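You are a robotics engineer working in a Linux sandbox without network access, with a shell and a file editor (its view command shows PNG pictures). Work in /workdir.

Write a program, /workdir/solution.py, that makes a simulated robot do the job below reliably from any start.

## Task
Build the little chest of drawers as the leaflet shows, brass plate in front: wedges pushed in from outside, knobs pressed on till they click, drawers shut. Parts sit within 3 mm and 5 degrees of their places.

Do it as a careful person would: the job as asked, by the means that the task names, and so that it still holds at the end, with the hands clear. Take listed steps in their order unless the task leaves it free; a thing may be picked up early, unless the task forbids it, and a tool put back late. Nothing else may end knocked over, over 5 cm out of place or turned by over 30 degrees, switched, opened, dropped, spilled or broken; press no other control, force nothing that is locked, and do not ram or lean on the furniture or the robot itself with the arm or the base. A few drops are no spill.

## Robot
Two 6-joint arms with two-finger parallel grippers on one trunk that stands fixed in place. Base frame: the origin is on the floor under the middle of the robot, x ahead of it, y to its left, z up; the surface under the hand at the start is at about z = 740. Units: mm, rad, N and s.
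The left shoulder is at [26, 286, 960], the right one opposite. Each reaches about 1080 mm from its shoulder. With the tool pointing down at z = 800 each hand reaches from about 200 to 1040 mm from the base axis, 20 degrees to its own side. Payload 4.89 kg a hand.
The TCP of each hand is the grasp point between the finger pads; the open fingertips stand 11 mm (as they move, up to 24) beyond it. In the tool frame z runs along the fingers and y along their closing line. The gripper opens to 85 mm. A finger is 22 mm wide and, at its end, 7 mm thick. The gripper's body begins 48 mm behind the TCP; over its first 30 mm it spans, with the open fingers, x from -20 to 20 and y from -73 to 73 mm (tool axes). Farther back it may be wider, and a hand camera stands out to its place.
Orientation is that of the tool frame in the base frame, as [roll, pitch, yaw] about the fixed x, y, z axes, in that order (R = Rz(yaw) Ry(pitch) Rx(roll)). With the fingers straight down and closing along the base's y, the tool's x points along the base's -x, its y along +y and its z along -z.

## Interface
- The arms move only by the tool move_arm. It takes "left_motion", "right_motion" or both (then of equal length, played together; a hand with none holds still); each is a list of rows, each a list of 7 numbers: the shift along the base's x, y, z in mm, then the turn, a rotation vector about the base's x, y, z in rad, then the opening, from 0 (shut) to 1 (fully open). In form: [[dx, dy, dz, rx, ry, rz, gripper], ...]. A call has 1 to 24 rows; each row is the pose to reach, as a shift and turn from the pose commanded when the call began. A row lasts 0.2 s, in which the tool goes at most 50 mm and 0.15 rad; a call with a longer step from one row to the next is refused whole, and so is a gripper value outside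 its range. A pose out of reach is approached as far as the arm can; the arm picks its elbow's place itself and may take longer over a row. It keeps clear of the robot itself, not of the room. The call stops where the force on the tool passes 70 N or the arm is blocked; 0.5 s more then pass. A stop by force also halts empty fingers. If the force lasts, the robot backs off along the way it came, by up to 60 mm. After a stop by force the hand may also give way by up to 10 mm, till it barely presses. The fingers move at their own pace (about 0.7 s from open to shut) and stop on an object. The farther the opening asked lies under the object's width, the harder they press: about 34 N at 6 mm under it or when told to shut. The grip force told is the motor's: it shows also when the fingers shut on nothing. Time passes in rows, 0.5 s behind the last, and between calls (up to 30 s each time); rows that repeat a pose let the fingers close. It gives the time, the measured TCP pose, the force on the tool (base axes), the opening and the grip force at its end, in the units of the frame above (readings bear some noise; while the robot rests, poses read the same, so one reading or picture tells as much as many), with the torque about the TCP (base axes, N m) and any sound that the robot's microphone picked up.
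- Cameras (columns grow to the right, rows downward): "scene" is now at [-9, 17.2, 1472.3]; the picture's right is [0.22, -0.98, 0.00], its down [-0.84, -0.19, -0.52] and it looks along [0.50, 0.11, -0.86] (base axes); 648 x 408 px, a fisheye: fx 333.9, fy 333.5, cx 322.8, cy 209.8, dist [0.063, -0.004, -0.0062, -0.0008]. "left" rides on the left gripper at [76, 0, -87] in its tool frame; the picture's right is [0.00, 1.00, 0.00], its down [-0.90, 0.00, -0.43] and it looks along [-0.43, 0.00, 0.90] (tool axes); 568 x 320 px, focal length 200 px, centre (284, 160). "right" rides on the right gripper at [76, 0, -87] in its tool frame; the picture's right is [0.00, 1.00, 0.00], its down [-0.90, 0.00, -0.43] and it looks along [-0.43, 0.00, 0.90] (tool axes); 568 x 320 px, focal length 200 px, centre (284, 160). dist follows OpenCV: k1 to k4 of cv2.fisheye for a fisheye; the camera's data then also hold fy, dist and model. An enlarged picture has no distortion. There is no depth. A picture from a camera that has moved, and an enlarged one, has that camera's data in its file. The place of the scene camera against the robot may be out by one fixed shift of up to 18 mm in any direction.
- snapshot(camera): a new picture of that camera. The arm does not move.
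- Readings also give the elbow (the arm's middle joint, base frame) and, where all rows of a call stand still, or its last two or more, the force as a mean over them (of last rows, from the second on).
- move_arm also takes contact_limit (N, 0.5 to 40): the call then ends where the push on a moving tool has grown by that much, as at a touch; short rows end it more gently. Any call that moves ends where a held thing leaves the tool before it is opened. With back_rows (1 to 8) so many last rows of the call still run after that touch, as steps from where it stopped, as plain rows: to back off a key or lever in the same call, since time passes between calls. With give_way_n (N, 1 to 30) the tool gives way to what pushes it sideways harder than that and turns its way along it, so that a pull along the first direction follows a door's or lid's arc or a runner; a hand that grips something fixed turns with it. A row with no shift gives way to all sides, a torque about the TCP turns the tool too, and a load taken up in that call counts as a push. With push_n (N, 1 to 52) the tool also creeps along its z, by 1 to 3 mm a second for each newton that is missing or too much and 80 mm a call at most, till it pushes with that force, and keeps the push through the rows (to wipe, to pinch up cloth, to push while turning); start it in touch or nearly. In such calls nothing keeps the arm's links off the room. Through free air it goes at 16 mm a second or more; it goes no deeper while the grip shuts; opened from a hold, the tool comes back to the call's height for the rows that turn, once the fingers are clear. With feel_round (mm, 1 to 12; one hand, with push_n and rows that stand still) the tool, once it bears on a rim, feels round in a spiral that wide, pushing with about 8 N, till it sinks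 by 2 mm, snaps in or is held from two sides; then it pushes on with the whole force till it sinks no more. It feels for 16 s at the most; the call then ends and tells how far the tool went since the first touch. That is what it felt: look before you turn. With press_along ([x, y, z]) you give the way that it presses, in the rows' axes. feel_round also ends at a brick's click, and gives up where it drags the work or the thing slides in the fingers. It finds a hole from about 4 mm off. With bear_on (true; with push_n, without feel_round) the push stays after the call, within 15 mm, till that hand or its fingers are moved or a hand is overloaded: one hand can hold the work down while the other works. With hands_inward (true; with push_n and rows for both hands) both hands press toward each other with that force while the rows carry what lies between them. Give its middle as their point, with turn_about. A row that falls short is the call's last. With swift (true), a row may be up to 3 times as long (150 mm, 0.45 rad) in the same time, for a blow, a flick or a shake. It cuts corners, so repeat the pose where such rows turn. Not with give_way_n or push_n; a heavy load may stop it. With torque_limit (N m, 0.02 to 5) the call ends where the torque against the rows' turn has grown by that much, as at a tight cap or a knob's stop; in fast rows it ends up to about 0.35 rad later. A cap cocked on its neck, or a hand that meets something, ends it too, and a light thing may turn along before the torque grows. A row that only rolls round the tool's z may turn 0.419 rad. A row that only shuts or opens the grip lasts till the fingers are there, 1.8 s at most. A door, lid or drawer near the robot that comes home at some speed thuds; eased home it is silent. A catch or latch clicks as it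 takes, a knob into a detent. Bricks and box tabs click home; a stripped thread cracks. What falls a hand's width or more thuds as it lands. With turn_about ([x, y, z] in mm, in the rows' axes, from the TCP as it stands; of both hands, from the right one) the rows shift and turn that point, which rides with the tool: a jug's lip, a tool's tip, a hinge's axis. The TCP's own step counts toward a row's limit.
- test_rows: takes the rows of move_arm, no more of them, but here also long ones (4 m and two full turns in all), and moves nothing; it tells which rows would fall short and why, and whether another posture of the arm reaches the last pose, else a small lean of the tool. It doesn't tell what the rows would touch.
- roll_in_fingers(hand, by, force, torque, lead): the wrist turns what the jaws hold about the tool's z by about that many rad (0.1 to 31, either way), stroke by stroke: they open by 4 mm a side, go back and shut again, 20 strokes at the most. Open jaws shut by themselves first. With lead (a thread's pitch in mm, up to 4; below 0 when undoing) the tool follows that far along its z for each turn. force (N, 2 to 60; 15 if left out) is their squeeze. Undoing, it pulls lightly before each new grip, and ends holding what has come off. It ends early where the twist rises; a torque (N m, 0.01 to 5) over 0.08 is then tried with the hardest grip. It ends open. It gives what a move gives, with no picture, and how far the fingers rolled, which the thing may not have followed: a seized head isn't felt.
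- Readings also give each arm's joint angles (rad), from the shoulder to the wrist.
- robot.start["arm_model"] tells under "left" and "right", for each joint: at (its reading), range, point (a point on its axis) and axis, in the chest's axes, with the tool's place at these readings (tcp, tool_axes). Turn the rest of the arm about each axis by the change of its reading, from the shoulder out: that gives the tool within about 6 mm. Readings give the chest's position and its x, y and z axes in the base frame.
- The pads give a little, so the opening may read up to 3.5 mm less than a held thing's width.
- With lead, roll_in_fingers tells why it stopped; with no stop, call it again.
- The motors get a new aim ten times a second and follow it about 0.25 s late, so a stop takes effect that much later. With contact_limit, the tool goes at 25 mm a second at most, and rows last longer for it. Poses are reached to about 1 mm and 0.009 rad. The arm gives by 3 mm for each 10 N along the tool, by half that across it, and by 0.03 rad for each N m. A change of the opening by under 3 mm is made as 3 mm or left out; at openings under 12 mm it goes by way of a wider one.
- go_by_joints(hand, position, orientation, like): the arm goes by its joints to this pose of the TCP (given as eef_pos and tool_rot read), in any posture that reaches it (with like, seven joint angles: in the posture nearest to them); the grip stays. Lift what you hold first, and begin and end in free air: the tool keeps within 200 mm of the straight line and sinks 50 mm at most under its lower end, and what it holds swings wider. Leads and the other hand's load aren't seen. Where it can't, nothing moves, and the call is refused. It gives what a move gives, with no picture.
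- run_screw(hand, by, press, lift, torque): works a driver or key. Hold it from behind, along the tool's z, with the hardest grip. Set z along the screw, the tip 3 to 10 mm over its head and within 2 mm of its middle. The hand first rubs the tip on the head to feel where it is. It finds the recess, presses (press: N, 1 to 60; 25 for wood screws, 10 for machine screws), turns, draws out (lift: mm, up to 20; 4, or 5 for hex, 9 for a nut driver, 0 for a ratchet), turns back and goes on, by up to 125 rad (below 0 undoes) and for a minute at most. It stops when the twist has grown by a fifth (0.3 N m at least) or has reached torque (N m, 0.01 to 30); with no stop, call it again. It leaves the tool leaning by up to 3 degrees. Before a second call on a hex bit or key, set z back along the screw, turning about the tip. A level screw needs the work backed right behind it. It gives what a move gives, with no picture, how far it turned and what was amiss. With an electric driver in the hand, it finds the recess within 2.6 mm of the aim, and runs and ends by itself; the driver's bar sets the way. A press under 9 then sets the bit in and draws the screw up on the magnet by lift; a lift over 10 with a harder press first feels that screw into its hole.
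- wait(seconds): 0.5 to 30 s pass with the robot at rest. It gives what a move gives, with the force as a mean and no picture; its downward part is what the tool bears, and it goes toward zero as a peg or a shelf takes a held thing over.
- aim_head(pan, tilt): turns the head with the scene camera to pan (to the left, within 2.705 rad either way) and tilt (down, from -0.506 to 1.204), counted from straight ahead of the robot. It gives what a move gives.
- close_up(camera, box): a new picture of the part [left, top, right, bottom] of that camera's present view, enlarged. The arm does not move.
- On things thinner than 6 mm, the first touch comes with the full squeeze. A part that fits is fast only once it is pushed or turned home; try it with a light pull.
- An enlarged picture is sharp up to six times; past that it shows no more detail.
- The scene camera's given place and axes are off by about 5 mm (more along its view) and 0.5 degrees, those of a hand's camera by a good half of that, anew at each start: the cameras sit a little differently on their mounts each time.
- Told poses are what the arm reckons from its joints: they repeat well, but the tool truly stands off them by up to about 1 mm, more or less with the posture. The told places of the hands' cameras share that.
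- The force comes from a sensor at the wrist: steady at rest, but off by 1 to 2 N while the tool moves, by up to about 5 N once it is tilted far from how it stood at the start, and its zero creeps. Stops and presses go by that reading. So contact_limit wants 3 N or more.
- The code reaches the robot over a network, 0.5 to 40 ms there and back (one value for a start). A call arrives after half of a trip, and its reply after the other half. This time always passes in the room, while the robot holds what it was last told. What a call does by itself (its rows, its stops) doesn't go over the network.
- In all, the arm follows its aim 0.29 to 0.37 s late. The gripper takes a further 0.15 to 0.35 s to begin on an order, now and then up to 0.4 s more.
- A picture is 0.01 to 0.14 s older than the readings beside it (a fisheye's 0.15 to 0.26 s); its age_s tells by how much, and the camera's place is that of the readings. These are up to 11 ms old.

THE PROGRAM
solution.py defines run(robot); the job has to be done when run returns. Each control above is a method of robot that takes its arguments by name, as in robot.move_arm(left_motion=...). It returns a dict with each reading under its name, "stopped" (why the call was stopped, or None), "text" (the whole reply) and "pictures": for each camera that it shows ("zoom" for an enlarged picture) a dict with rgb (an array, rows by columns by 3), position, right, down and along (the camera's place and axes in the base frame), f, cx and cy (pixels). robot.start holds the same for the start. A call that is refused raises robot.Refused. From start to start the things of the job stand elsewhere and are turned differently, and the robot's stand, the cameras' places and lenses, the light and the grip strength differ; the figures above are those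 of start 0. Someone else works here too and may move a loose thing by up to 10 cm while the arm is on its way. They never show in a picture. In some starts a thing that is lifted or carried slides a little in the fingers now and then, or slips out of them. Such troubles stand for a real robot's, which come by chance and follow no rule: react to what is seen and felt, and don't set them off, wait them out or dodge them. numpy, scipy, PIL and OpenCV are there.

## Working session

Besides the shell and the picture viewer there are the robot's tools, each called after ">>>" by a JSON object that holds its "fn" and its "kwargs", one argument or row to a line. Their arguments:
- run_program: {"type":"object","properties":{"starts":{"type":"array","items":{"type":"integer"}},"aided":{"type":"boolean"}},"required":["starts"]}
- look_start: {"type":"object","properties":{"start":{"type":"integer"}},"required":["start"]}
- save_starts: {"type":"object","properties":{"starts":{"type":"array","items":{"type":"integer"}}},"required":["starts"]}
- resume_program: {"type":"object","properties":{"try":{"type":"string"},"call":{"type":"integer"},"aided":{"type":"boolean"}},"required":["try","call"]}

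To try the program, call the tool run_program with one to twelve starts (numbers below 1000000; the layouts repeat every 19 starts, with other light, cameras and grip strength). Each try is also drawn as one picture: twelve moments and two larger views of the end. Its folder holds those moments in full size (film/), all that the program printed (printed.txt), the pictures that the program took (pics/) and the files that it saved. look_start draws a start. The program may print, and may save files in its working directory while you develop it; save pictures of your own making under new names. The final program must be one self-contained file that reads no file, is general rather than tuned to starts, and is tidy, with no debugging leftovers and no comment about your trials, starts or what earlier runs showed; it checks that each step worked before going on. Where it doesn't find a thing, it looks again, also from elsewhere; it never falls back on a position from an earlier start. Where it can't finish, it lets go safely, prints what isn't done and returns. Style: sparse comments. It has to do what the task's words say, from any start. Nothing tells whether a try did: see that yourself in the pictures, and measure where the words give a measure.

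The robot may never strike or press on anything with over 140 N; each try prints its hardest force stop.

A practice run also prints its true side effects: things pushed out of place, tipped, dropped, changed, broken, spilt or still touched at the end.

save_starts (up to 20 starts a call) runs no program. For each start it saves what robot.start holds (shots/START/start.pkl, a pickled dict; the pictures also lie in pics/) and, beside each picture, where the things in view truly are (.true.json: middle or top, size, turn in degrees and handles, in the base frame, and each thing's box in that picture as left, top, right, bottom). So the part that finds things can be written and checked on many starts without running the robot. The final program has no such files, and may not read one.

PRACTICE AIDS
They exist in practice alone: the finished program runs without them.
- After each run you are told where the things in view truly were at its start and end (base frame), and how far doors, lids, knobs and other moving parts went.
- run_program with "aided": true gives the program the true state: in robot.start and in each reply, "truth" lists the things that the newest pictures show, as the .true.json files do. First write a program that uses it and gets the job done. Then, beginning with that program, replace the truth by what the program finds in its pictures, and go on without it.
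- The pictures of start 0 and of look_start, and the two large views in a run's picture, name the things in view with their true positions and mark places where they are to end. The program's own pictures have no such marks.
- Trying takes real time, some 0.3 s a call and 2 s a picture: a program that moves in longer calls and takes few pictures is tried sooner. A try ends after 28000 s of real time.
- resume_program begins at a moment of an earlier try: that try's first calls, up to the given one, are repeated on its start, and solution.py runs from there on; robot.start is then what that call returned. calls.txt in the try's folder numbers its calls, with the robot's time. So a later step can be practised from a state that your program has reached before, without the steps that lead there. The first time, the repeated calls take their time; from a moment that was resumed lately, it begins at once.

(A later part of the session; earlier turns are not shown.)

```bash
cd /workdir; cat src/a_base.py src/a_dev.py src/b_shapes.py src/c_parts.py
```

```text
"""Builds the little chest of drawers: plinth, sides, partition, back, cover, wedges, shelves, drawers, knobs."""
import collections
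import contextlib
import copy
import functools
import itertools

import cv2
import numpy as np
from scipy import fft
from scipy.optimize import least_squares
from scipy.spatial import ConvexHull
from scipy.spatial.distance import cdist
from scipy.spatial.transform import Rotation

X, Y, Z = np.eye(3)
TABLE = 740.0
rad = np.radians


class Failed(Exception):
    """A step that did not work."""


# ---------------------------------------------------------------- poses (4 x 4, mm)

def shift(x=0.0, y=0.0, z=0.0):
    pose = np.eye(4)
    pose[:3, 3] = x, y, z
    return pose


def turn(axis, degrees):
    pose = np.eye(4)
    pose[:3, :3] = Rotation.from_rotvec(np.asarray(axis, float) * rad(degrees)).as_matrix()
    return pose


def inv(pose):
    back = np.eye(4)
    back[:3, :3] = pose[:3, :3].T
    back[:3, 3] = -pose[:3, :3].T @ pose[:3, 3]
    return back


def place(pose, points):
    return np.asarray(points, float) @ pose[:3, :3].T + pose[:3, 3]


def moved(pose, step):
    """The pose after a shift and a turn about its own origin, both in base axes."""
    new = pose.copy()
    new[:3, :3] = Rotation.from_rotvec(step[3:]).as_matrix() @ pose[:3, :3]
    new[:3, 3] += step[:3]
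    return new


def step_between(a, b):
    return np.r_[b[:3, 3] - a[:3, 3], Rotation.from_matrix(b[:3, :3] @ a[:3, :3].T).as_rotvec()]


def gap_between(a, b):
    """Distance in mm and angle in degrees."""
    step = step_between(a, b)
    return np.linalg.norm(step[:3]), np.degrees(np.linalg.norm(step[3:]))


def raised(pose, height):
    return shift(z=height) @ pose


def heading_of(vector):
    return np.degrees(np.arctan2(vector[1], vector[0]))


def wrapped(degrees, period=360.0):
    return (degrees + period / 2) % period - period / 2


def unit(vectors):
    return vectors / np.maximum(np.linalg.norm(vectors, axis=-1, keepdims=True), 1e-9)


def pointing(heading=0.0, tilt=0.0):
    """Tool turn: fingers down, leaning by tilt towards the heading, the camera behind them."""
    return turn(Z, heading) @ turn(Y, 180 - tilt)



import pickle, time, os, sys, re, traceback
NOTES = True
RESUME = None
CALLS = [0]
np.set_printoptions(precision=2, suppress=True, linewidth=200)
T0 = time.time()


def note(*words):
    if NOTES:
        print(*[round(float(w), 2) if isinstance(w, (float, np.floating)) else w for w in words], flush=True)


def count_call():
    CALLS[0] += 1


def heard(reply):
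    for line in reply['text'].split('\n'):
        if re.search('sound|heard|click|thud|crack', line):
            note('  HEARD', CALLS[0], line[:150])
    if reply['stopped'] and 'as much as was asked' not in reply['stopped']:
        note('  STOPPED', CALLS[0], reply['stopped'][:200])


def truly(reply, name):
    things = reply.get('truth') or []
    things = things['things'] if isinstance(things, dict) else things
    base = [t for t in things if t['name'] == 'chest plinth']
    if base and name == 'close_up':
        back = inv(shift(*base[0]['centre']) @ turn(Z, base[0]['yaw']) @ shift(z=9))
        note('      TRUE', base[0]['centre'], base[0]['yaw'], *[f"{t['name'].replace('chest ', '')[:6]}{place(back, t['centre']).round(1).tolist()}" for t in things
                              if t is not base[0] and np.linalg.norm(place(back, t['centre'])[:2]) < 110])


def trace(job, trouble):
    where = ' < '.join(f'{f.name}:{f.lineno}' for f in reversed(traceback.extract_tb(trouble.__traceback__)[1:]))
    note('  AT call', CALLS[0], type(trouble).__name__, where)


def show(name, view, items):
    os.makedirs('seen', exist_ok=True)
    scale = 2 if view.size[0] < 700 else 1
    im = cv2.resize((255 * (view.rgb / 255.) ** .75).astype(np.uint8), None, fx=scale, fy=scale, interpolation=cv2.INTER_CUBIC)
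    for k, (shape, pose) in enumerate(items):
        if view.shows(place(pose, shape.corners), border=-100).any():
            px = visible_edges(view, shape, pose, [o for j, o in enumerate(items) if j != k])[0]
            for u, v in px:
                cv2.circle(im, (int((u * scale - .5) * 16), int((v * scale - .5) * 16)), 12, [(0, 255, 255), (255, 255, 0), (255, 0, 255), (0, 255, 0)][k % 4], -1, cv2.LINE_AA, 4)
    with open(f"seen/{CALLS[0]:04d}_{name.replace(' ', '_')}.pkl", 'wb') as file:
        pickle.dump((view.pose, [pose for _, pose in items]), file)
    cv2.putText(im, f'{CALLS[0]} {name}', (8, 30), 0, 1, (255, 255, 255), 2)
    cv2.imwrite(f"seen/{CALLS[0]:04d}_{name.replace(' ', '_')}.jpg", im[..., ::-1], [1, 80])


class Saver(pickle.Pickler):
    def persistent_id(self, obj):
        if obj is self.robot:
            return 'robot',
        if isinstance(obj, Group):
            return 'chest',
        if isinstance(obj, Shape):
            return 'shape', [k for k in SHAPES if SHAPES[k] is obj][0]
        if isinstance(obj, Hold):
            return 'hold', *[(k, v.index(obj)) for k, v in HOLDS.items() if obj in v][0]
        if isinstance(obj, Colours):
            return 'none',
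        if isinstance(obj, np.ndarray) and obj.dtype == np.float32 and obj.size > 1e5:
            return 'none',
        if isinstance(obj, type) and globals().get(obj.__name__) is obj:
            return 'class', obj.__name__


class Loader(pickle.Unpickler):
    def persistent_load(self, key):
        return {'robot': lambda: self.robot, 'chest': lambda: None, 'shape': lambda k: SHAPES[k], 'none': lambda: None,
                'hold': lambda k, i: HOLDS[k][i], 'class': lambda k: globals()[k]}[key[0]](*key[1:])


def checkpoint(job):
    note(f'== call {CALLS[0]} clock {job.link.readings["clock"]} real {time.time() - T0:.0f} cpu {time.process_time():.0f}:', job.steps[0][0])
    with open(f'state{CALLS[0]}.pkl', 'wb') as file:
        saver = Saver(file)
        saver.robot = job.link.robot
        saver.dump((vars(job), CALLS[0]))


def load_job(path, robot=None):
    loader = Loader(open(path, 'rb'))
    loader.robot = robot
    job = Job.__new__(Job)
    state, CALLS[0] = loader.load()
    vars(job).update(state)
    job.steps = PLACES[len(PLACES) - len(job.steps):]
    if len(job.scene.built) > 1:
        job.scene.chest_shape = job.chest.shape = Group(job.scene.built)
    view = job.head.view
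    view.colours = Colours(view, table_tint(view.rgb))
    return job

# ---------------------------------------------------------------- shapes

def box(x, y, z):
    return np.array(list(itertools.product(x, y, z)), float)


def both(half):
    return -half, half


def hull(*corners):
    return np.vstack(corners)


def ring(radius, z, count=16):
    angles = np.arange(count) * 2 * np.pi / count
    return np.c_[radius * np.cos(angles), radius * np.sin(angles), np.full(count, z)]


def cut(size, *holes):
    """A box less some boxes, as a list of boxes."""
    pieces = [np.array(size, float)]
    for hole in np.array(holes, float):
        kept = []
        for piece in pieces:
            if (hole[:, 0] >= piece[:, 1]).any() or (hole[:, 1] <= piece[:, 0]).any():
                kept.append(piece)
                continue
            for axis, end in itertools.product((2, 1, 0), (0, 1)):
                if piece[axis, 0] < hole[axis, end] < piece[axis, 1]:
                    slab = piece.copy()
                    slab[axis, 1 - end] = piece[axis, end] = hole[axis, end]
                    kept.append(slab)
        pieces = kept
    return [box(*piece) for piece in pieces]


class Body:
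    """A union of convex solids."""

    def __init__(self, solids):
        self._measure(solids)
        planes = [np.unique(ConvexHull(solid).equations.round(6), axis=0) for solid in solids]
        most = max(map(len, planes))
        self.planes = np.array([p[np.arange(most) % len(p)] for p in planes])
        self.pieces = [(own, solid.min(0)[:, None], solid.max(0)[:, None]) for own, solid in zip(planes, solids)]

    def _measure(self, solids):
        self.solids = solids
        self.corners = np.vstack(solids)
        self.middle = (self.corners.min(0) + self.corners.max(0)) / 2
        self.radius = np.linalg.norm(self.corners - self.middle, axis=1).max()

    def depth(self, points):
        """How far inside the points lie; below zero they are at least that far outside."""
        return -(self.planes[..., :3] @ points.T + self.planes[..., 3:]).max(1).min(0)

    def gap_to(self, points, enough):
        """How near the points (one a column) come, told up to the gap that is enough."""
        for planes, low, high in self.pieces:
            near = points[:, ((points > low - enough) & (points < high + enough)).all(0)]
            if near.size:
                enough = min(enough, (planes[:, :3] @ near + planes[:, 3:]).max(0).min())
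            if enough < 0:
                break
        return enough

    def hides(self, points, eye, margin=-0.005):
        """Which of the points the body, grown by the margin, hides from the eye."""
        hidden = np.linalg.norm(np.cross(unit(points - eye), self.middle - eye), axis=1) < self.radius + 2 * abs(margin)
        start = self.planes[..., :3] @ points[hidden].T + self.planes[..., 3:] - margin
        rate = self.planes[..., :3] @ (eye - points[hidden]).T
        rate[np.abs(rate) < 1e-9] = 1e-9
        crossing = -start / rate
        enter = np.where(rate < 0, crossing, 0).max(1)
        leave = np.where(rate > 0, crossing, 1).min(1)
        hidden[hidden] = (np.maximum(enter, 0) < np.minimum(leave, 1)).any(0)
        return hidden


class Shape(Body):
    """A body with points sampled along its edges and over its faces."""

    def __init__(self, solids, spacing=2.0):
        super().__init__(solids)
        hulls = [ConvexHull(solid) for solid in solids]
        self._sample_edges(hulls, spacing)
        self._sample_faces(hulls, 2.5 * spacing)
        self.cloud = np.vstack([self.points[::2], self.skin])

    def _sample_edges(self, hulls, spacing):
        found = []
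        for h in hulls:
            for face, others in enumerate(h.neighbors):
                for other in others[others > face]:
                    n1, n2 = h.equations[[face, other], :3]
                    if n1 @ n2 < 0.9999:
                        a, b = h.points[np.intersect1d(h.simplices[face], h.simplices[other])]
                        count = max(1, round(1.4 * (np.linalg.norm(b - a) / spacing) ** 0.8))
                        found += [(a + (b - a) * (i + 0.5) / count, unit(b - a), n1, n2) for i in range(count)]
        points, along, n1, n2 = np.array(found).transpose(1, 0, 2)
        angles = (np.arange(24) + 0.5) * np.pi / 12
        around = np.cos(angles)[:, None, None] * n1 + np.sin(angles)[:, None, None] * np.cross(along, n1)
        filled = np.mean([self.depth(points + 0.05 * side + 0.01 * along) > -1e-4 for side in around], axis=0)
        keep = np.flatnonzero((np.abs(filled - 0.5) > 0.02) & (filled < 0.98))
        keep = keep[np.unique(points[keep].round(1), axis=0, return_index=True)[1]]
        self.points, self.along, self.n1, self.n2 = points[keep], along[keep], n1[keep], n2[keep]
        self.soft = np.abs(filled[keep] - 0.5) < 0.1

    def _sample_faces(self, hulls, spacing):
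        triangles = np.vstack([h.points[h.simplices] for h in hulls])
        normals = np.vstack([h.equations[:, :3] for h in hulls])
        areas = np.linalg.norm(np.cross(*(triangles[:, 1:] - triangles[:, :1]).transpose(1, 0, 2)), axis=1) / 2
        random = np.random.default_rng(0)
        chosen = random.choice(len(areas), int(areas.sum() / spacing ** 2) + 20, p=areas / areas.sum())
        points = np.einsum('nk,nkd->nd', random.dirichlet(np.ones(3), len(chosen)), triangles[chosen])
        self.skin = points[self.depth(points + 0.1 * normals[chosen]) < 0]


class Group(Body):
    """Several shapes at fixed poses to each other."""

    def __init__(self, members):
        self._measure([place(pose, solid) for shape, pose in members for solid in shape.solids])
        self.members = [(shape, inv(pose)) for shape, pose in members]
        for name in ('points', 'skin', 'cloud'):
            setattr(self, name, np.vstack([place(pose, getattr(shape, name)) for shape, pose in members]))
        for name in ('along', 'n1', 'n2'):
            setattr(self, name, np.vstack([getattr(shape, name) @ pose[:3, :3].T for shape, pose in members]))
        self.soft = np.concatenate([shape.soft for shape, _ in members])
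        self.cloud = self.cloud[np.unique(self.cloud // 3, axis=0, return_index=True)[1]]

    def hides(self, points, eye, margin=-0.005):
        hidden = np.zeros(len(points), bool)
        for shape, back in self.members:
            hidden[~hidden] = shape.hides(place(back, points[~hidden]), place(back, eye), margin)
        return hidden

# ---------------------------------------------------------------- the parts
# Axes as in the finished chest: x to the right, y to the back, z up, from the middle of the plinth's top.

HEIGHT = 82.0
SHOULDER = 1.0
SHELF_LEVEL = 37.45
FRONT = -46.0
SHELF_GROOVE = (both(50), (SHELF_LEVEL, SHELF_LEVEL + 8.7))
BACK_GROOVE = (35.0, 41.7)
KNOB_HOLE = shift(0, -40, 18.3) @ turn(X, 90)


def tenon(half):
    return hull(box(both(6), both(half), (-11.8, SHOULDER)), box(both(4.8), both(half - 1.2), (-13,)))


def side_solids(inward):
    groove = sorted((2.5 * inward, 7 * inward))
    return (cut((both(6), both(46), (SHOULDER, HEIGHT)), (groove, *SHELF_GROOVE), (groove, BACK_GROOVE, (-1, 90)))
            + cut((both(6), both(18), (HEIGHT, 112)), (both(7), both(4.3), (94.1, 103.1)))
            + [hull(box(both(6), both(18), (112,)), box(both(4), both(16), (115,))), tenon(25)])


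SOLIDS = {
    'plinth': cut((both(92), both(56), (-18, 0)), ((-70.3, -57.7), both(25.3), (-15, 1)), ((57.7, 70.3), both(25.3), (-15, 1)),
                  (both(6.3), (-26.3, 14.3), (-15, 1)), (both(62), BACK_GROOVE, (-4, 1))),
    'left side': side_solids(1),
    'right side': side_solids(-1),
    'partition': cut((both(6), both(40), (SHOULDER, HEIGHT)), ((2.5, 7), *SHELF_GROOVE), ((-7, -2.5), *SHELF_GROOVE)) + [tenon(20)],
    'back': [hull(box(both(61), both(3), (-2.8, 81)), box(both(59.8), both(1.8), (-4,)))],
    'cover': cut((both(96), both(56), (0, 12)), ((-70.4, -57.6), both(18.4), (-1, 13)), ((57.6, 70.4), both(18.4), (-1, 13)))
    + [hull(box(both(26), both(8), (12, 29.4)), box(both(20), both(8), (34,)))],
    'wedge': [box((-21.9, -8.1), both(6.9), (0, 13.9)),
              hull(box((-8.1,), both(4), (0, 8.55)), box((17.6,), both(4), (0, 6.75)), box((22,), both(2.6), (1.1, 5.5)))],
    'shelf': [hull(box(both(29.15), both(38.7), (0, 8)), box(both(27.9), both(40), (1.25, 6.75)))],
    'drawer': cut((both(25.45), (-40, 38), (0, 35.9)), (both(21.5), (-28, 35.2), (4.2, 40)))
    + [hull(box(both(25.45), (38,), (0, 35.9)), box(both(24.4), (40,), (1, 34.9))),
       place(KNOB_HOLE, hull(ring(3.3, -1), ring(3.3, 0.1)))],
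    'knob': [hull(ring(2, -8), ring(3, -6), ring(3, 0)), hull(ring(5.5, 0), ring(4.5, 5.5)),
             hull(ring(4.5, 5.5), ring(7.5, 8.6), ring(7.5, 16.5), ring(5, 18))],
    'rack': cut((both(85), (-50, 100), (-22, 0)), ((-66.7, -53.3), both(25.7), (-14, 1)), ((53.3, 66.7), both(25.7), (-14, 1)),
                (both(6.7), both(20.7), (-14, 1)), (both(62.5), (78.3, 85.7), (-16, 1))),
    'knob block': [box(both(34), both(34), (-18, 0))],
    'leaflet': [hull(box(both(210), (0, 3), (0,)), box(both(210), (139, 142), (265,))), box(both(210), (1, 193), (0, 2))],
}
SPACING = {'wedge': 0.8, 'knob': 0.7, 'drawer': 1.5, 'leaflet': 6.0}
SHAPES = {kind: Shape(solids, SPACING.get(kind, 2.0)) for kind, solids in SOLIDS.items()}
SHAPES['knob'].soft |= SHAPES['knob'].points[:, 2] < 16  # its lower ridges show only as outline

# Where each part belongs, in the order of the leaflet, and the way along which it goes in.
PLACES = [
    ('left side', shift(-64), -Z), ('right side', shift(64), -Z), ('partition', shift(y=-6), -Z),
    ('back', shift(y=38.35), -Z), ('cover', shift(z=HEIGHT), -Z),
    ('wedge', shift(-62.2, 0, HEIGHT + 12), X), ('wedge', shift(62.2, 0, HEIGHT + 12) @ turn(Z, 180), -X),
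    *(('shelf', shift(x, FRONT + 40, SHELF_LEVEL), Y) for x in both(32)),
    *(('drawer', shift(x, FRONT + 40, z), Y) for z in (SHELF_LEVEL + 8, 0) for x in both(32)),
    *(('knob', shift(x, FRONT + 40, z) @ KNOB_HOLE, Y) for z in (0, SHELF_LEVEL + 8) for x in both(32)),
]
IN_RACK = {'left side': shift(-60), 'right side': shift(60), 'partition': shift(), 'back': shift(0, 82, -12)}
IN_BLOCK = [shift(x, y) for x in both(19) for y in both(19)]
SEATS = {'rack': list(IN_RACK.items()), 'knob block': [('knob', seat) for seat in IN_BLOCK]}
PERIOD = {'cover': 180, 'shelf': 180, 'knob block': 90}
COLOUR = {'plinth': 'dark', 'cover': 'dark', 'knob': 'dark', 'left side': 'red', 'right side': 'red', 'partition': 'red',
          'shelf': 'red', 'back': 'pale', 'wedge': 'pale', 'drawer': 'pale', 'rack': 'blond', 'knob block': 'blond',
          'leaflet': 'white'}

# The turns in which a part may lie on the table, the usual one first.
LEVEL, ON_FACES = np.eye(4), [turn(Y, 90), turn(Y, -90)]
RESTS = {
    'left side': ON_FACES, 'right side': ON_FACES, 'partition': ON_FACES[:1], 'back': [turn(X, 90)],
    'wedge': [LEVEL, turn(X, 90), turn(X, -90), turn(X, 180), turn(Y, -90)],
    'drawer': [LEVEL, *ON_FACES, turn(X, 90), turn(X, -90), turn(X, 180)],
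    'knob': [turn(X, 90), turn(X, 180)],
}


def resting(shape, rest):
    """The shape turned so, lying on the table with its middle over the origin."""
    middle = place(rest, shape.middle)
    return shift(-middle[0], -middle[1], TABLE - place(rest, shape.corners)[:, 2].min()) @ rest
```

```bash
cd /workdir; cat src/d_vision.py src/e_find.py
```

```text
# ---------------------------------------------------------------- seeing

class View:
    """An undistorted picture and the pose of its camera (x right, y down, z along)."""

    def __init__(self, picture, correction=np.eye(4)):
        self.rgb = np.asarray(picture['rgb'])
        self.f, self.centre = picture['f'], np.array([picture['cx'], picture['cy']])
        self.size = np.array(self.rgb.shape[1::-1])
        self.told = camera_pose(picture)
        self.pose = self.told @ correction
        self.tone = cv2.GaussianBlur(self.rgb.astype(np.float32), (0, 0), 0.7)
        self.blockers = []

    @property
    def eye(self):
        return self.pose[:3, 3]

    def project(self, points):
        local = (points - self.eye) @ self.pose[:3, :3]
        return self.centre + self.f * local[..., :2] / np.maximum(local[..., 2:], 1.0)

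    def rays(self, pixels):
        flat = (np.asarray(pixels, float) - self.centre) / self.f
        return np.concatenate([flat, np.ones_like(flat[..., :1])], -1) @ self.pose[:3, :3].T

    def on_plane(self, pixels, height):
        rays = self.rays(pixels)
        return self.eye + rays * (height - self.eye[2]) / np.minimum(rays[..., 2:], -1e-3)

    def pixel_size(self, point):
        return max((point - self.eye) @ self.pose[:3, 2], 30.0) / self.f

    def shows(self, points, others=(), border=3):
        pixels = self.project(points)
        seen = ((pixels > border) & (pixels < self.size - border)).all(1)
        for shape, pose, margin in [(*other, -0.005) for other in others] + self.blockers:
            if seen.any():
                back = inv(pose)
                seen[seen] = ~shape.hides(place(back, points[seen]), place(back, self.eye), margin)
        return seen

    def sample(self, image, pixels):
        where = (pixels - 0.5).astype(np.float32)
        return cv2.remap(image, where[..., 0], where[..., 1], cv2.INTER_LINEAR, borderMode=cv2.BORDER_REPLICATE)


def camera_pose(picture):
    pose = shift(*picture['position'])
    pose[:3, :3] = Rotation.from_matrix(np.array([picture[k] for k in ('right', 'down', 'along')]).T).as_matrix()
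    return pose


def visible_edges(view, shape, pose, others=()):
    """Edge points in sight: their pixels, their normals in the picture, and how a step of the pose shifts them."""
    eye = place(inv(pose), view.eye)
    sight = unit(eye - shape.points)
    outline = (sight * shape.n1).sum(1) * (sight * shape.n2).sum(1) < 0
    keep = np.flatnonzero((outline | ~shape.soft) & (np.abs((sight * shape.along).sum(1)) < 0.97))
    keep = keep[view.shows(place(pose, shape.points[keep]), [(shape, pose), *others])]
    points = place(pose, shape.points[keep])
    pixels = view.project(points)
    along = unit(view.project(points + 0.1 * shape.along[keep] @ pose[:3, :3].T) - pixels)
    normals, local = along[:, ::-1] * [1, -1], (points - view.eye) @ view.pose[:3, :3]
    slope = (np.c_[normals, -(normals * local[:, :2]).sum(1) / local[:, 2]] * view.f / local[:, 2:]) @ view.pose[:3, :3].T
    return pixels, normals, np.c_[slope, np.cross(points - pose[:3, 3], slope)]


def edge_slopes(view, shape, pose, others):
    """How the edge points that the view would show shift with the shape's pose, turns counted at its radius."""
    return visible_edges(view, shape, pose, others)[2] / np.repeat([1, shape.radius], 3)


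def doubt_left(slopes):
    return np.trace(np.linalg.inv(slopes.T @ slopes + 0.1 * np.eye(6)))


class EdgeScan:
    """Contrast across a shape's edges in one view."""
    STEP = 0.5

    def __init__(self, view, shape, pose, others, spread):
        pixels, normals, self.jacobian = visible_edges(view, shape, pose, others)
        self.count = len(pixels)
        if not self.count:
            return
        self.reach = int(np.clip(np.linalg.norm(self.jacobian @ spread, axis=1).max() + 4, 5, 70) / self.STEP)
        self.offsets = np.arange(-self.reach, self.reach + 1) * self.STEP
        lines = pixels[:, None] + normals[:, None] * (np.arange(-self.reach - 2, self.reach + 3) * self.STEP)[:, None]
        aside = normals[:, None, ::-1] * [1, -1]
        tones = np.mean([view.sample(view.tone, lines + k * aside) for k in (-2, -1, 0, 1, 2)], axis=0)
        rise = tones[:, 4:] - tones[:, :-4]
        self.contrast = np.linalg.norm(rise, axis=2)
        relative = ((rise / (tones[:, :-4] + rise / 2 + 25)) ** 2).sum(2)
        self.strength = relative / (relative + 0.12 ** 2)

    def score(self, steps, blur):
        """Summed edge strength after each of the steps."""
        stride = 1 + self.count // 200
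        merit = cv2.GaussianBlur(self.strength[::stride], (0, 1), max(blur / self.STEP, 0.5))
        columns = (steps @ self.jacobian[::stride].T / self.STEP + self.reach).astype(np.float32)
        rows = np.broadcast_to(np.arange(len(merit), dtype=np.float32), columns.shape)
        return stride * cv2.remap(merit, columns, rows, cv2.INTER_NEAREST, borderMode=cv2.BORDER_REPLICATE).sum(1)

    def nearest(self, step, width):
        """For each point the offset and weight of the edge that best explains it after the step."""
        left, mid, right = self.contrast[:, :-2], self.contrast[:, 1:-1], self.contrast[:, 2:]
        peak = (mid > left) & (mid >= right)
        offsets = self.offsets[1:-1] + self.STEP * 0.5 * (right - left) / np.maximum(2 * mid - left - right, 1e-6) * peak
        miss = offsets - (self.jacobian @ step)[:, None]
        weight = peak * self.strength[:, 1:-1] * np.exp(-0.5 * (miss / width) ** 2)
        best = np.arange(self.count), weight.argmax(1)
        return offsets[best], weight[best]


def leeway(shifts, turns, frame=np.eye(4)):
    """Columns: how far a pose may be off along (mm) and about (degrees) the frame's axes."""
    axes = frame[:3, :3]
    return np.block([[axes * shifts, np.zeros((3, 3))], [np.zeros((3, 3)), axes * rad(turns)]])


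class Fit:
    """The pose, near a guess, at which a shape's edges lie on those in the views."""

    def __init__(self, views, shape, guess, spread, others=(), search=True):
        self.pose, self.match, self.count, self.information = guess, 0.0, 0, np.zeros((6, 6))
        used = np.zeros(6)
        for stage in range(0 if search else 1, 3):
            scans = [EdgeScan(view, shape, self.pose, others, spread * (stage == 0)) for view in views]
            scans = [scan for scan in scans if scan.count]
            self.count = sum(scan.count for scan in scans)
            if self.count < 8:
                self.match = 0.0
                return
            change = self._search(scans, spread) if stage == 0 else np.zeros(6)
            change = self._settle(scans, spread, used, change, (1.5, 1.0, 0.7)[stage])
            used += change
            self.pose = moved(self.pose, spread @ change)
        self.match = np.concatenate([scan.nearest(spread @ change, 1.0)[1] for scan in scans]).mean()

    @staticmethod
    def _search(scans, spread):
        random = np.random.default_rng(0)
        swing = np.median(np.concatenate([np.linalg.norm(scan.jacobian @ spread, axis=1) for scan in scans]))
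        best = np.zeros((1, 6))
        for scale, count in ((1.0, 4000), (0.3, 2000), (0.12, 1000), (0.05, 600)):
            tries = best[random.integers(len(best), size=count)] + scale * random.uniform(-1, 1, (count, 6))
            tries = np.vstack([best, np.clip(tries, -1.1, 1.1)])
            scores = sum(scan.score(tries @ spread.T, max(0.12 * scale * swing, 0.5)) for scan in scans)
            best = tries[np.argsort(-scores * (1 - 0.01 * (tries ** 2).sum(1)))[:12]]
        return best[0]

    def _settle(self, scans, spread, used, change, width):
        jacobian = np.vstack([scan.jacobian for scan in scans])
        slopes = jacobian @ spread
        for _ in range(4):
            offsets, weights = map(np.concatenate, zip(*(scan.nearest(spread @ change, width) for scan in scans)))
            weights = weights * 0.5
            change = np.linalg.solve(slopes.T @ (slopes * weights[:, None]) + 4 * np.eye(6),
                                     slopes.T @ (weights * offsets) - 4 * used)
        self.information = jacobian.T @ (jacobian * weights[:, None])
        return change


def calibrated(sightings, doubt, height):
    """The camera's offset from its told pose that makes several fits of one resting part agree.

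    Returns that offset, the part's pose and the worst disagreement left. Sightings are (view, fit) pairs."""
    start = flattened(sightings[0][1].pose)
    start[2, 3] = sightings[0][1].pose[2, 3]

    def misses(change):
        offset, pose = moved(np.eye(4), change[:6]), moved(start, np.r_[change[6:9], 0, 0, change[9]])
        rows = [change[:6] / doubt, [(pose[2, 3] - height) / 0.3]]
        for view, fit in sightings:
            expected = view.pose @ inv(view.told @ offset) @ pose
            noise = np.linalg.inv(fit.information + 1e-3 * np.eye(6)) + np.diag([0.2] * 3 + [0.001] * 3) ** 2
            rows.append(np.linalg.solve(np.linalg.cholesky(noise), step_between(fit.pose, expected)))
        return np.concatenate(rows)

    change = least_squares(misses, np.zeros(10), x_scale=[1, 1, 1, 0.003, 0.003, 0.003, 1, 1, 1, 0.01]).x
    return moved(np.eye(4), change[:6]), moved(start, np.r_[change[6:9], 0, 0, change[9]]), np.abs(misses(change)).max()


def reconciled(fits, guesses, spreads, discord):
    """Poses of things that best explain their fits, keyed by (view, thing), in two views.

    All that view 1 shows may be off by one step within the discord. The poses are keyed like the fits."""
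    links = {}
    for view, thing in itertools.product((0, 1), range(len(guesses))):
        lever = np.eye(6)
        lever[:3, 3:] = np.cross(guesses[thing][:3, 3] - guesses[0][:3, 3], np.eye(3))
        links[view, thing] = np.hstack([spread * (i == thing) for i, spread in enumerate(spreads)] + [view * lever @ discord])
    normal = 4 * np.eye(6 * len(guesses) + 6) + sum(links[key].T @ fit.information @ links[key] for key, fit in fits.items())
    pull = sum(links[key].T @ fit.information @ step_between(guesses[key[1]], fit.pose) for key, fit in fits.items())
    change = np.linalg.solve(normal, pull)
    return {key: moved(guesses[key[1]], link @ change) for key, link in links.items()}


def flattened(pose):
    return shift(*pose[:3, 3]) @ turn(Z, heading_of(pose[:3, 0]))


def stitched(pictures, f=900.0):
    """One picture from several enlargements of the same camera's view."""
    spans = [(np.array([(0, 0), p['rgb'].shape[1::-1]]) - (p['cx'], p['cy'])) * f / p['f'] for p in pictures]
    low, high = np.min(spans, axis=(0, 1)), np.max(spans, axis=(0, 1))
    width, height = (high - low).astype(int)
    total, weight = np.zeros((height, width, 3), np.float32), np.full((height, width, 1), 1e-6, np.float32)
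    for picture, span in zip(pictures, spans):
        scale = f / picture['f']
        warp = np.c_[np.eye(2) * scale, span[0] - low + (scale - 1) / 2]
        rows, columns = (np.minimum(np.arange(n), np.arange(n)[::-1]) for n in picture['rgb'].shape[:2])
        fade = cv2.warpAffine(np.minimum.outer(rows, columns).astype(np.float32), warp, (width, height))[..., None]
        total += fade * cv2.warpAffine(picture['rgb'], warp, (width, height), borderMode=cv2.BORDER_REPLICATE)
        weight += fade
    return {**pictures[0], 'rgb': (total / weight).astype(np.uint8), 'f': f, 'cx': -low[0], 'cy': -low[1]}


# ---------------------------------------------------------------- finding

# Per colour: middle and spread of log(red/green), log(blue/green) against the table's, and the range of brightness.
TINTS = {'green': ((0.0, 0.0), (0.08, 0.12), (-1.2, 0.6)), 'dark': ((0.49, -0.08), (0.1, 0.12), (-1.5, -0.05)),
         'red': ((0.7, -0.26), (0.1, 0.14), (-1.4, 0.5)), 'pale': ((0.28, -0.05), (0.09, 0.12), (-0.6, 1.2)),
         'blond': ((0.35, -0.16), (0.08, 0.1), (-0.7, 0.8)), 'white': ((0.24, 0.06), (0.12, 0.14), (-0.3, 1.5)),
         'black': ((0.3, 0.0), (0.3, 0.3), (-9.0, -1.0))}
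WOOD = ('dark', 'red', 'pale', 'blond')


def tint_of(rgb):
    red, green, blue = np.log(cv2.GaussianBlur(rgb.astype(np.float32), (0, 0), 1.0) + 6).transpose(2, 0, 1)
    return np.dstack([red - green, blue - green, green])


def table_tint(rgb):
    tints = tint_of(rgb)[::3, ::3].reshape(-1, 3)
    tints = tints[(tints[:, 1] < 0.1) & (tints[:, 2] > 3)]
    return np.median(tints[tints[:, 0] < np.percentile(tints[:, 0], 3) + 0.08], axis=0)


class Colours(dict):
    """For each colour, how well each pixel of a view has it."""

    def __init__(self, view, reference):
        super().__init__()
        self.tints = tint_of(view.rgb) - reference.astype(np.float32)

    def __missing__(self, name):
        if isinstance(name, tuple):
            self[name] = np.max([self[one] for one in name], axis=0)
        else:
            middle, spread, (least, most) = TINTS[name]
            off = (((self.tints[..., :2] - np.float32(middle)) / np.float32(spread)) ** 2).sum(2)
            self[name] = 1 / (1 + (off / 2.5) ** 2) * ((self.tints[..., 2] > least) & (self.tints[..., 2] < most))
        return self[name]


def outline(view, shape, pose, size, origin=(0, 0), scale=1.0):
    mask = np.zeros(size, np.uint8)
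    for solid in shape.solids:
        corners = ((view.project(place(pose, solid)) - origin) * scale - 0.5).clip(-5000, 5000)
        cv2.fillConvexPoly(mask, cv2.convexHull(np.rint(corners * 16).astype(np.int32)), 1, shift=4)
    return mask


def patches(view, mask, shape, rests, period):
    """Poses at which the shape's outline fits a patch of the mask, with their scores, best first."""
    rows, columns = np.nonzero(mask[::3, ::3] > 0.5)
    found = []
    for rest in rests:
        height = place(rest, shape.middle)[2]
        spots = view.on_plane(np.c_[columns, rows] * 3.0, height)
        cells, counts = np.unique(np.round(spots[:, :2] / (1.2 * shape.radius)), axis=0, return_counts=True)
        for cell, count in sorted(zip(cells, counts), key=lambda pair: -pair[1])[:40]:
            spot = np.r_[cell * 1.2 * shape.radius, height]
            scale = min(20 * view.pixel_size(spot) / shape.radius, 1.5)
            if count * (3 * scale) ** 2 < 25 or np.hypot(*spot[:2]) > 1300:
                continue
            centre = view.project(spot)
            warp = np.c_[np.eye(2) * 2 * scale, 96 - (centre - 0.5) * 2 * scale - 0.5]
            patch = cv2.resize(cv2.warpAffine(mask, warp, (192, 192)), (96, 96), interpolation=cv2.INTER_AREA)
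            spectrum, best = fft.rfft2(patch), []
            for heading in range(0, period, 12):
                pose = shift(*spot[:2]) @ turn(Z, heading) @ rest
                inside = outline(view, shape, pose, (60, 60), centre - 30 / scale, scale).astype(np.float32)
                around = cv2.dilate(inside, np.ones((5, 5))) - inside
                stencil = inside / max(inside.sum(), 1) - 0.7 * around / max(around.sum(), 1)
                _, score, _, at = cv2.minMaxLoc(fft.irfft2(spectrum * fft.rfft2(stencil, (96, 96)).conj())[:37, :37])
                best.append((score, shift(*(view.on_plane(centre + (np.array(at) - 18) / scale, height) - spot)) @ pose))
            found += [one for i, one in enumerate(best) if best[i - 1][0] <= one[0] > best[(i + 1) % len(best)][0]]
    distinct = []
    for score, pose in sorted(found, key=lambda one: -one[0])[:80]:
        gaps = (gap_between(pose, other) for _, other in distinct)
        if score > 0.3 and not any(distance < 0.3 * shape.radius and angle < 20 for distance, angle in gaps):
            distinct.append((score, pose))
    return distinct


class Table:
    """The table top as a rectangle; its frame has x along the front edge and y away from the robot."""

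    def __init__(self, view):
        mask = cv2.morphologyEx((view.colours['green'] > 0.5).astype(np.uint8), cv2.MORPH_OPEN, np.ones((7, 7)))
        edges = cv2.findContours(mask, cv2.RETR_EXTERNAL, cv2.CHAIN_APPROX_SIMPLE)[0]
        edge = np.vstack([one for one in edges if cv2.contourArea(one) > 0.03 * mask.sum()])
        corners = view.on_plane(cv2.approxPolyDP(cv2.convexHull(edge), 4, True)[:, 0], TABLE)
        sides = (np.roll(corners, 1, axis=0) - corners) @ [1, 1j, 0]
        heading = np.degrees(np.angle((sides ** 4 / np.abs(sides) ** 2).sum())) / 4
        self.pose = shift(z=TABLE) @ turn(Z, wrapped(heading + 112, 90) - 112)
        local = place(inv(self.pose), corners)[:, :2]
        self.low, self.high = local.min(0), local.max(0)

    def margin(self, points):
        """How far inside the table's edges the points lie."""
        local = place(inv(self.pose), points)[..., :2]
        return np.minimum(local - self.low, self.high - local).min(-1)

    def in_view(self, view):
        corners = place(self.pose, box(*np.c_[self.low, self.high], (0,)))
        steps = np.linspace(0, 1, 60)[:, None, None, None]
        points = (corners * steps + corners[:, None] * (1 - steps)).reshape(-1, 3)
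        points = points[(points - view.eye) @ view.pose[:3, 2] > 30]
        mask = np.zeros(view.size[::-1], np.uint8)
        if len(points):
            cv2.fillConvexPoly(mask, cv2.convexHull(view.project(points).astype(np.int32)), 1)
        return mask


class Thing:
    """Its pixel tells where the head saw it; it is sure once a hand has seen it there."""

    def __init__(self, kind, pose, shape=None):
        self.kind, self.pose, self.shape = kind, pose, shape or SHAPES[kind]
        self.pixel, self.sure = None, False

    @property
    def middle(self):
        return place(self.pose, self.shape.middle)


class Scene:
    """What is known of the table and the things on it."""

    def __init__(self, table=None):
        self.table, self.things = table, []
        self.wanted = collections.Counter(['leaflet', 'plinth', 'rack', 'knob block'] + [kind for kind, _, _ in PLACES])
        self.built, self.mirages = [(SHAPES['plinth'], LEVEL)], []
        self.chest_shape = SHAPES['plinth']

    def all(self, kind):
        return [thing for thing in self.things if thing.kind == kind]

    def missing(self, kind):
        return self.wanted[kind] - len(self.all(kind))

    def besides(self, *things):
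        return [(thing.shape, thing.pose) for thing in self.things if thing not in things]

    def add(self, thing):
        self.things.append(thing)
        self.wanted[thing.kind] += 1

    def remove(self, thing):
        self.things.remove(thing)
        self.wanted[thing.kind] -= 1

    def riders(self, thing):
        """The parts that stand in the thing, if it is the rack or the block."""
        return [part for kind, seat in SEATS.get(thing.kind, []) for part in self.all(kind)
                if gap_between(part.pose, thing.pose @ seat)[0] < 10]

    def move(self, thing, pose):
        for part in self.riders(thing):
            part.pose = pose @ inv(thing.pose) @ part.pose
        thing.pose = pose

    def build_in(self, thing, slot):
        self.remove(thing)
        self.built.append((thing.shape, slot))
        self.chest_shape = self.all('plinth')[0].shape = Group(self.built)

    def in_sight(self, view, thing):
        points = place(thing.pose, thing.shape.skin[::1 + len(thing.shape.skin) // 100])
        return view.shows(points, self.besides(thing)).mean()

    def sureness(self, view, thing, fit, others=None):
        """Edge match times the share of the thing's face that has its colour."""
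        kind, shape = thing.kind, thing.shape
        points = place(fit.pose, shape.skin[::1 + len(shape.skin) // 300])
        points = points[view.shows(points, self.besides(thing) if others is None else others)]
        if len(points) < 5:
            return 0.0
        colour = ('dark', 'black') if kind == 'knob' else COLOUR[kind] if shape is SHAPES[kind] else WOOD
        own, green = (view.sample(view.colours[name], view.project(points)[None]).mean() for name in (colour, 'green'))
        return fit.match * min(1.0, own / 0.5) * min(1.0, 1.1 - green) ** 3

    def likely(self, view, thing, ground):
        """Whether the thing would lie on the table, amid the view's ground, and not where it was twice sought in vain."""
        inside = outline(view, thing.shape, thing.pose, ground.shape)
        width = int(np.clip(5 / view.pixel_size(thing.middle), 3, 15))
        around = cv2.dilate(inside, np.ones((4 * width + 1,) * 2, np.uint8)) > cv2.dilate(inside, np.ones((2 * width + 1,) * 2, np.uint8))
        in_vain = sum(kind == thing.kind and np.linalg.norm(spot - thing.middle) < 15 for kind, spot in self.mirages)
        return self.table.margin(thing.middle) > 10 and ground[around].sum() > 0.55 * around.sum() and in_vain < 2

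    def search(self, view, kind, shape=None, count=1, rests=None, rise=2.0):
        """Up to so many poses of the kind in the parts of the view that no known thing explains."""
        shape = shape or (self.chest_shape if kind == 'plinth' else SHAPES[kind])
        mask = view.colours[COLOUR[kind] if shape is SHAPES[kind] else WOOD].copy()
        known = np.zeros(mask.shape, bool)
        for other, pose in self.besides():
            known |= cv2.dilate(outline(view, other, pose, mask.shape), np.ones((3, 3))) > 0
        mask[known | (self.table.in_view(view) == 0)] = 0.3
        rests = [resting(shape, rest) for rest in rests or RESTS.get(kind, [LEVEL])]
        spots = patches(view, mask, shape, rests, PERIOD.get(kind, 360))
        ground = known | (view.colours['green'] > 0.2)
        spots = [one for one in spots if self.likely(view, Thing(kind, one[1], shape), ground)]
        slack, fits = 3 + 0.08 * shape.radius, []
        for score, pose in spots[:4 + 3 * count]:
            if score > 0.7 * spots[min(2 * count, len(spots)) - 1][0]:
                fit = Fit([view], shape, pose, leeway((slack, slack, rise), (0, 0, 10)), self.besides())
                fits.append((self.sureness(view, Thing(kind, pose, shape), fit), score, fit.pose))
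        found = []
        for sureness, score, pose in sorted(fits, key=lambda one: -one[0] * one[1] ** 0.5):
            if sureness > 0.45 and all(np.linalg.norm(place(pose, shape.middle) - place(other, shape.middle))
                                       > 0.8 * shape.radius for other in found):
                found.append(pose)
        return found[:count]

    def find_leaflet(self, view):
        """Its foot is a straight white edge along the table, with green in front and at both ends."""
        xs, ys = (np.arange(low, high, 5.0) for low, high in zip(self.table.low, self.table.high))
        ground = place(self.table.pose, np.stack(np.broadcast_arrays(xs, ys[:, None], 0), -1))
        lead = view.sample(view.colours['white'] - view.colours['green'], view.project(ground))
        across, deep = np.meshgrid(*[np.arange(-50, 51) * 5.0] * 2)
        best = -np.inf, None
        for angle in range(-30, 31, 2):
            x, y = place(turn(Z, -angle), np.stack([across, deep, 0 * deep], -1)).transpose(2, 0, 1)[:2]
            inside = (np.abs(x) < 210) & (y > 0) & (y < 25)
            around = (np.abs(x) < 240) & (np.abs(y) < 25) & ~inside
            scores = cv2.filter2D(lead, -1, inside / inside.sum() - around / around.sum(), borderType=cv2.BORDER_CONSTANT)
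            _, score, _, (column, row) = cv2.minMaxLoc(scores)
            best = max(best, (score, self.table.pose @ shift(xs[column], ys[row]) @ turn(Z, angle)), key=lambda one: one[0])
        if best[0] > 0.9:
            self.things.append(Thing('leaflet', Fit([view], SHAPES['leaflet'], best[1], leeway((25, 8, 2), (0, 0, 2))).pose))

    def refit(self, view, thing, slack):
        """The thing's pose in the view, if it is within the slack of where it was."""
        spin = 0 if thing.kind == 'knob' and thing.pose[2, 2] > 0.9 else slack
        fit = Fit([view], thing.shape, thing.pose, leeway((slack, slack, 1), (0, 0, spin)), self.besides(thing))
        return fit.pose if self.sureness(view, thing, fit) > 0.45 else None

    def touch_up(self, view, centre):
        """Takes the poses of a thing's neighbours from a close view."""
        for thing in self.things:
            if thing is not centre and thing.kind != 'leaflet' and not thing.sure and self.in_sight(view, thing) > 0.6:
                pose = self.refit(view, thing, 5)
                if pose is not None:
                    thing.pose, thing.sure = pose, True

    def review(self, view):
        """Forgets the things that the view should show and does not."""
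        for thing in list(self.things):
            if thing.kind != 'leaflet' and self.in_sight(view, thing) > 0.4:
                pose = self.refit(view, thing, 7)
                if pose is None or np.any(np.array(gap_between(pose, thing.pose)) > (6, 4)):
                    self.things.remove(thing)
                if pose is not None and thing not in self.things:
                    self.things.append(Thing(thing.kind, pose, thing.shape))

    def discover(self, view):
        """Looks for all that is missing."""
        if self.missing('leaflet'):
            self.find_leaflet(view)
        for kind in ('plinth', 'cover', 'rack', 'knob block', 'drawer', 'shelf', *IN_RACK, 'wedge', 'knob'):
            if kind == 'rack' and self.missing(kind):
                parts = [part for part in IN_RACK if self.missing(part)]
                group = Group([(SHAPES[kind], LEVEL)] + [(SHAPES[part], IN_RACK[part]) for part in parts])
                for pose in self.search(view, kind, group):
                    self.things += [Thing(kind, pose)] + [Thing(part, pose @ IN_RACK[part]) for part in parts]
                continue
            if kind == 'knob':
                for block, seat in itertools.product(self.all('knob block'), IN_BLOCK):
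                    knob = Thing(kind, block.pose @ seat)
                    vacant = all(gap_between(knob.pose, known.pose)[0] > 10 for known in self.all(kind))
                    if self.missing(kind) > 0 and vacant and self.refit(view, knob, 3) is not None:
                        self.things.append(knob)
            rests = RESTS.get(kind, [LEVEL])
            for some in (rests[:1], rests[1:]):
                if some and self.missing(kind) > 0:
                    self.things += [Thing(kind, pose) for pose in self.search(view, kind, None, self.missing(kind), some)]
        for chest in self.all('plinth'):
            chest.shape = self.chest_shape

    def clutter(self, view):
        """Points of the table that are neither bare nor hidden by a known thing."""
        known = view.colours['green'] > 0.3
        for shape, pose in self.besides():
            known |= outline(view, shape, pose, known.shape) > 0
        rows, columns = np.nonzero(cv2.erode(self.table.in_view(view) * ~known, np.ones((25, 25)))[::12, ::12])
        return view.on_plane(np.c_[columns, rows] * 12.0, TABLE)
```

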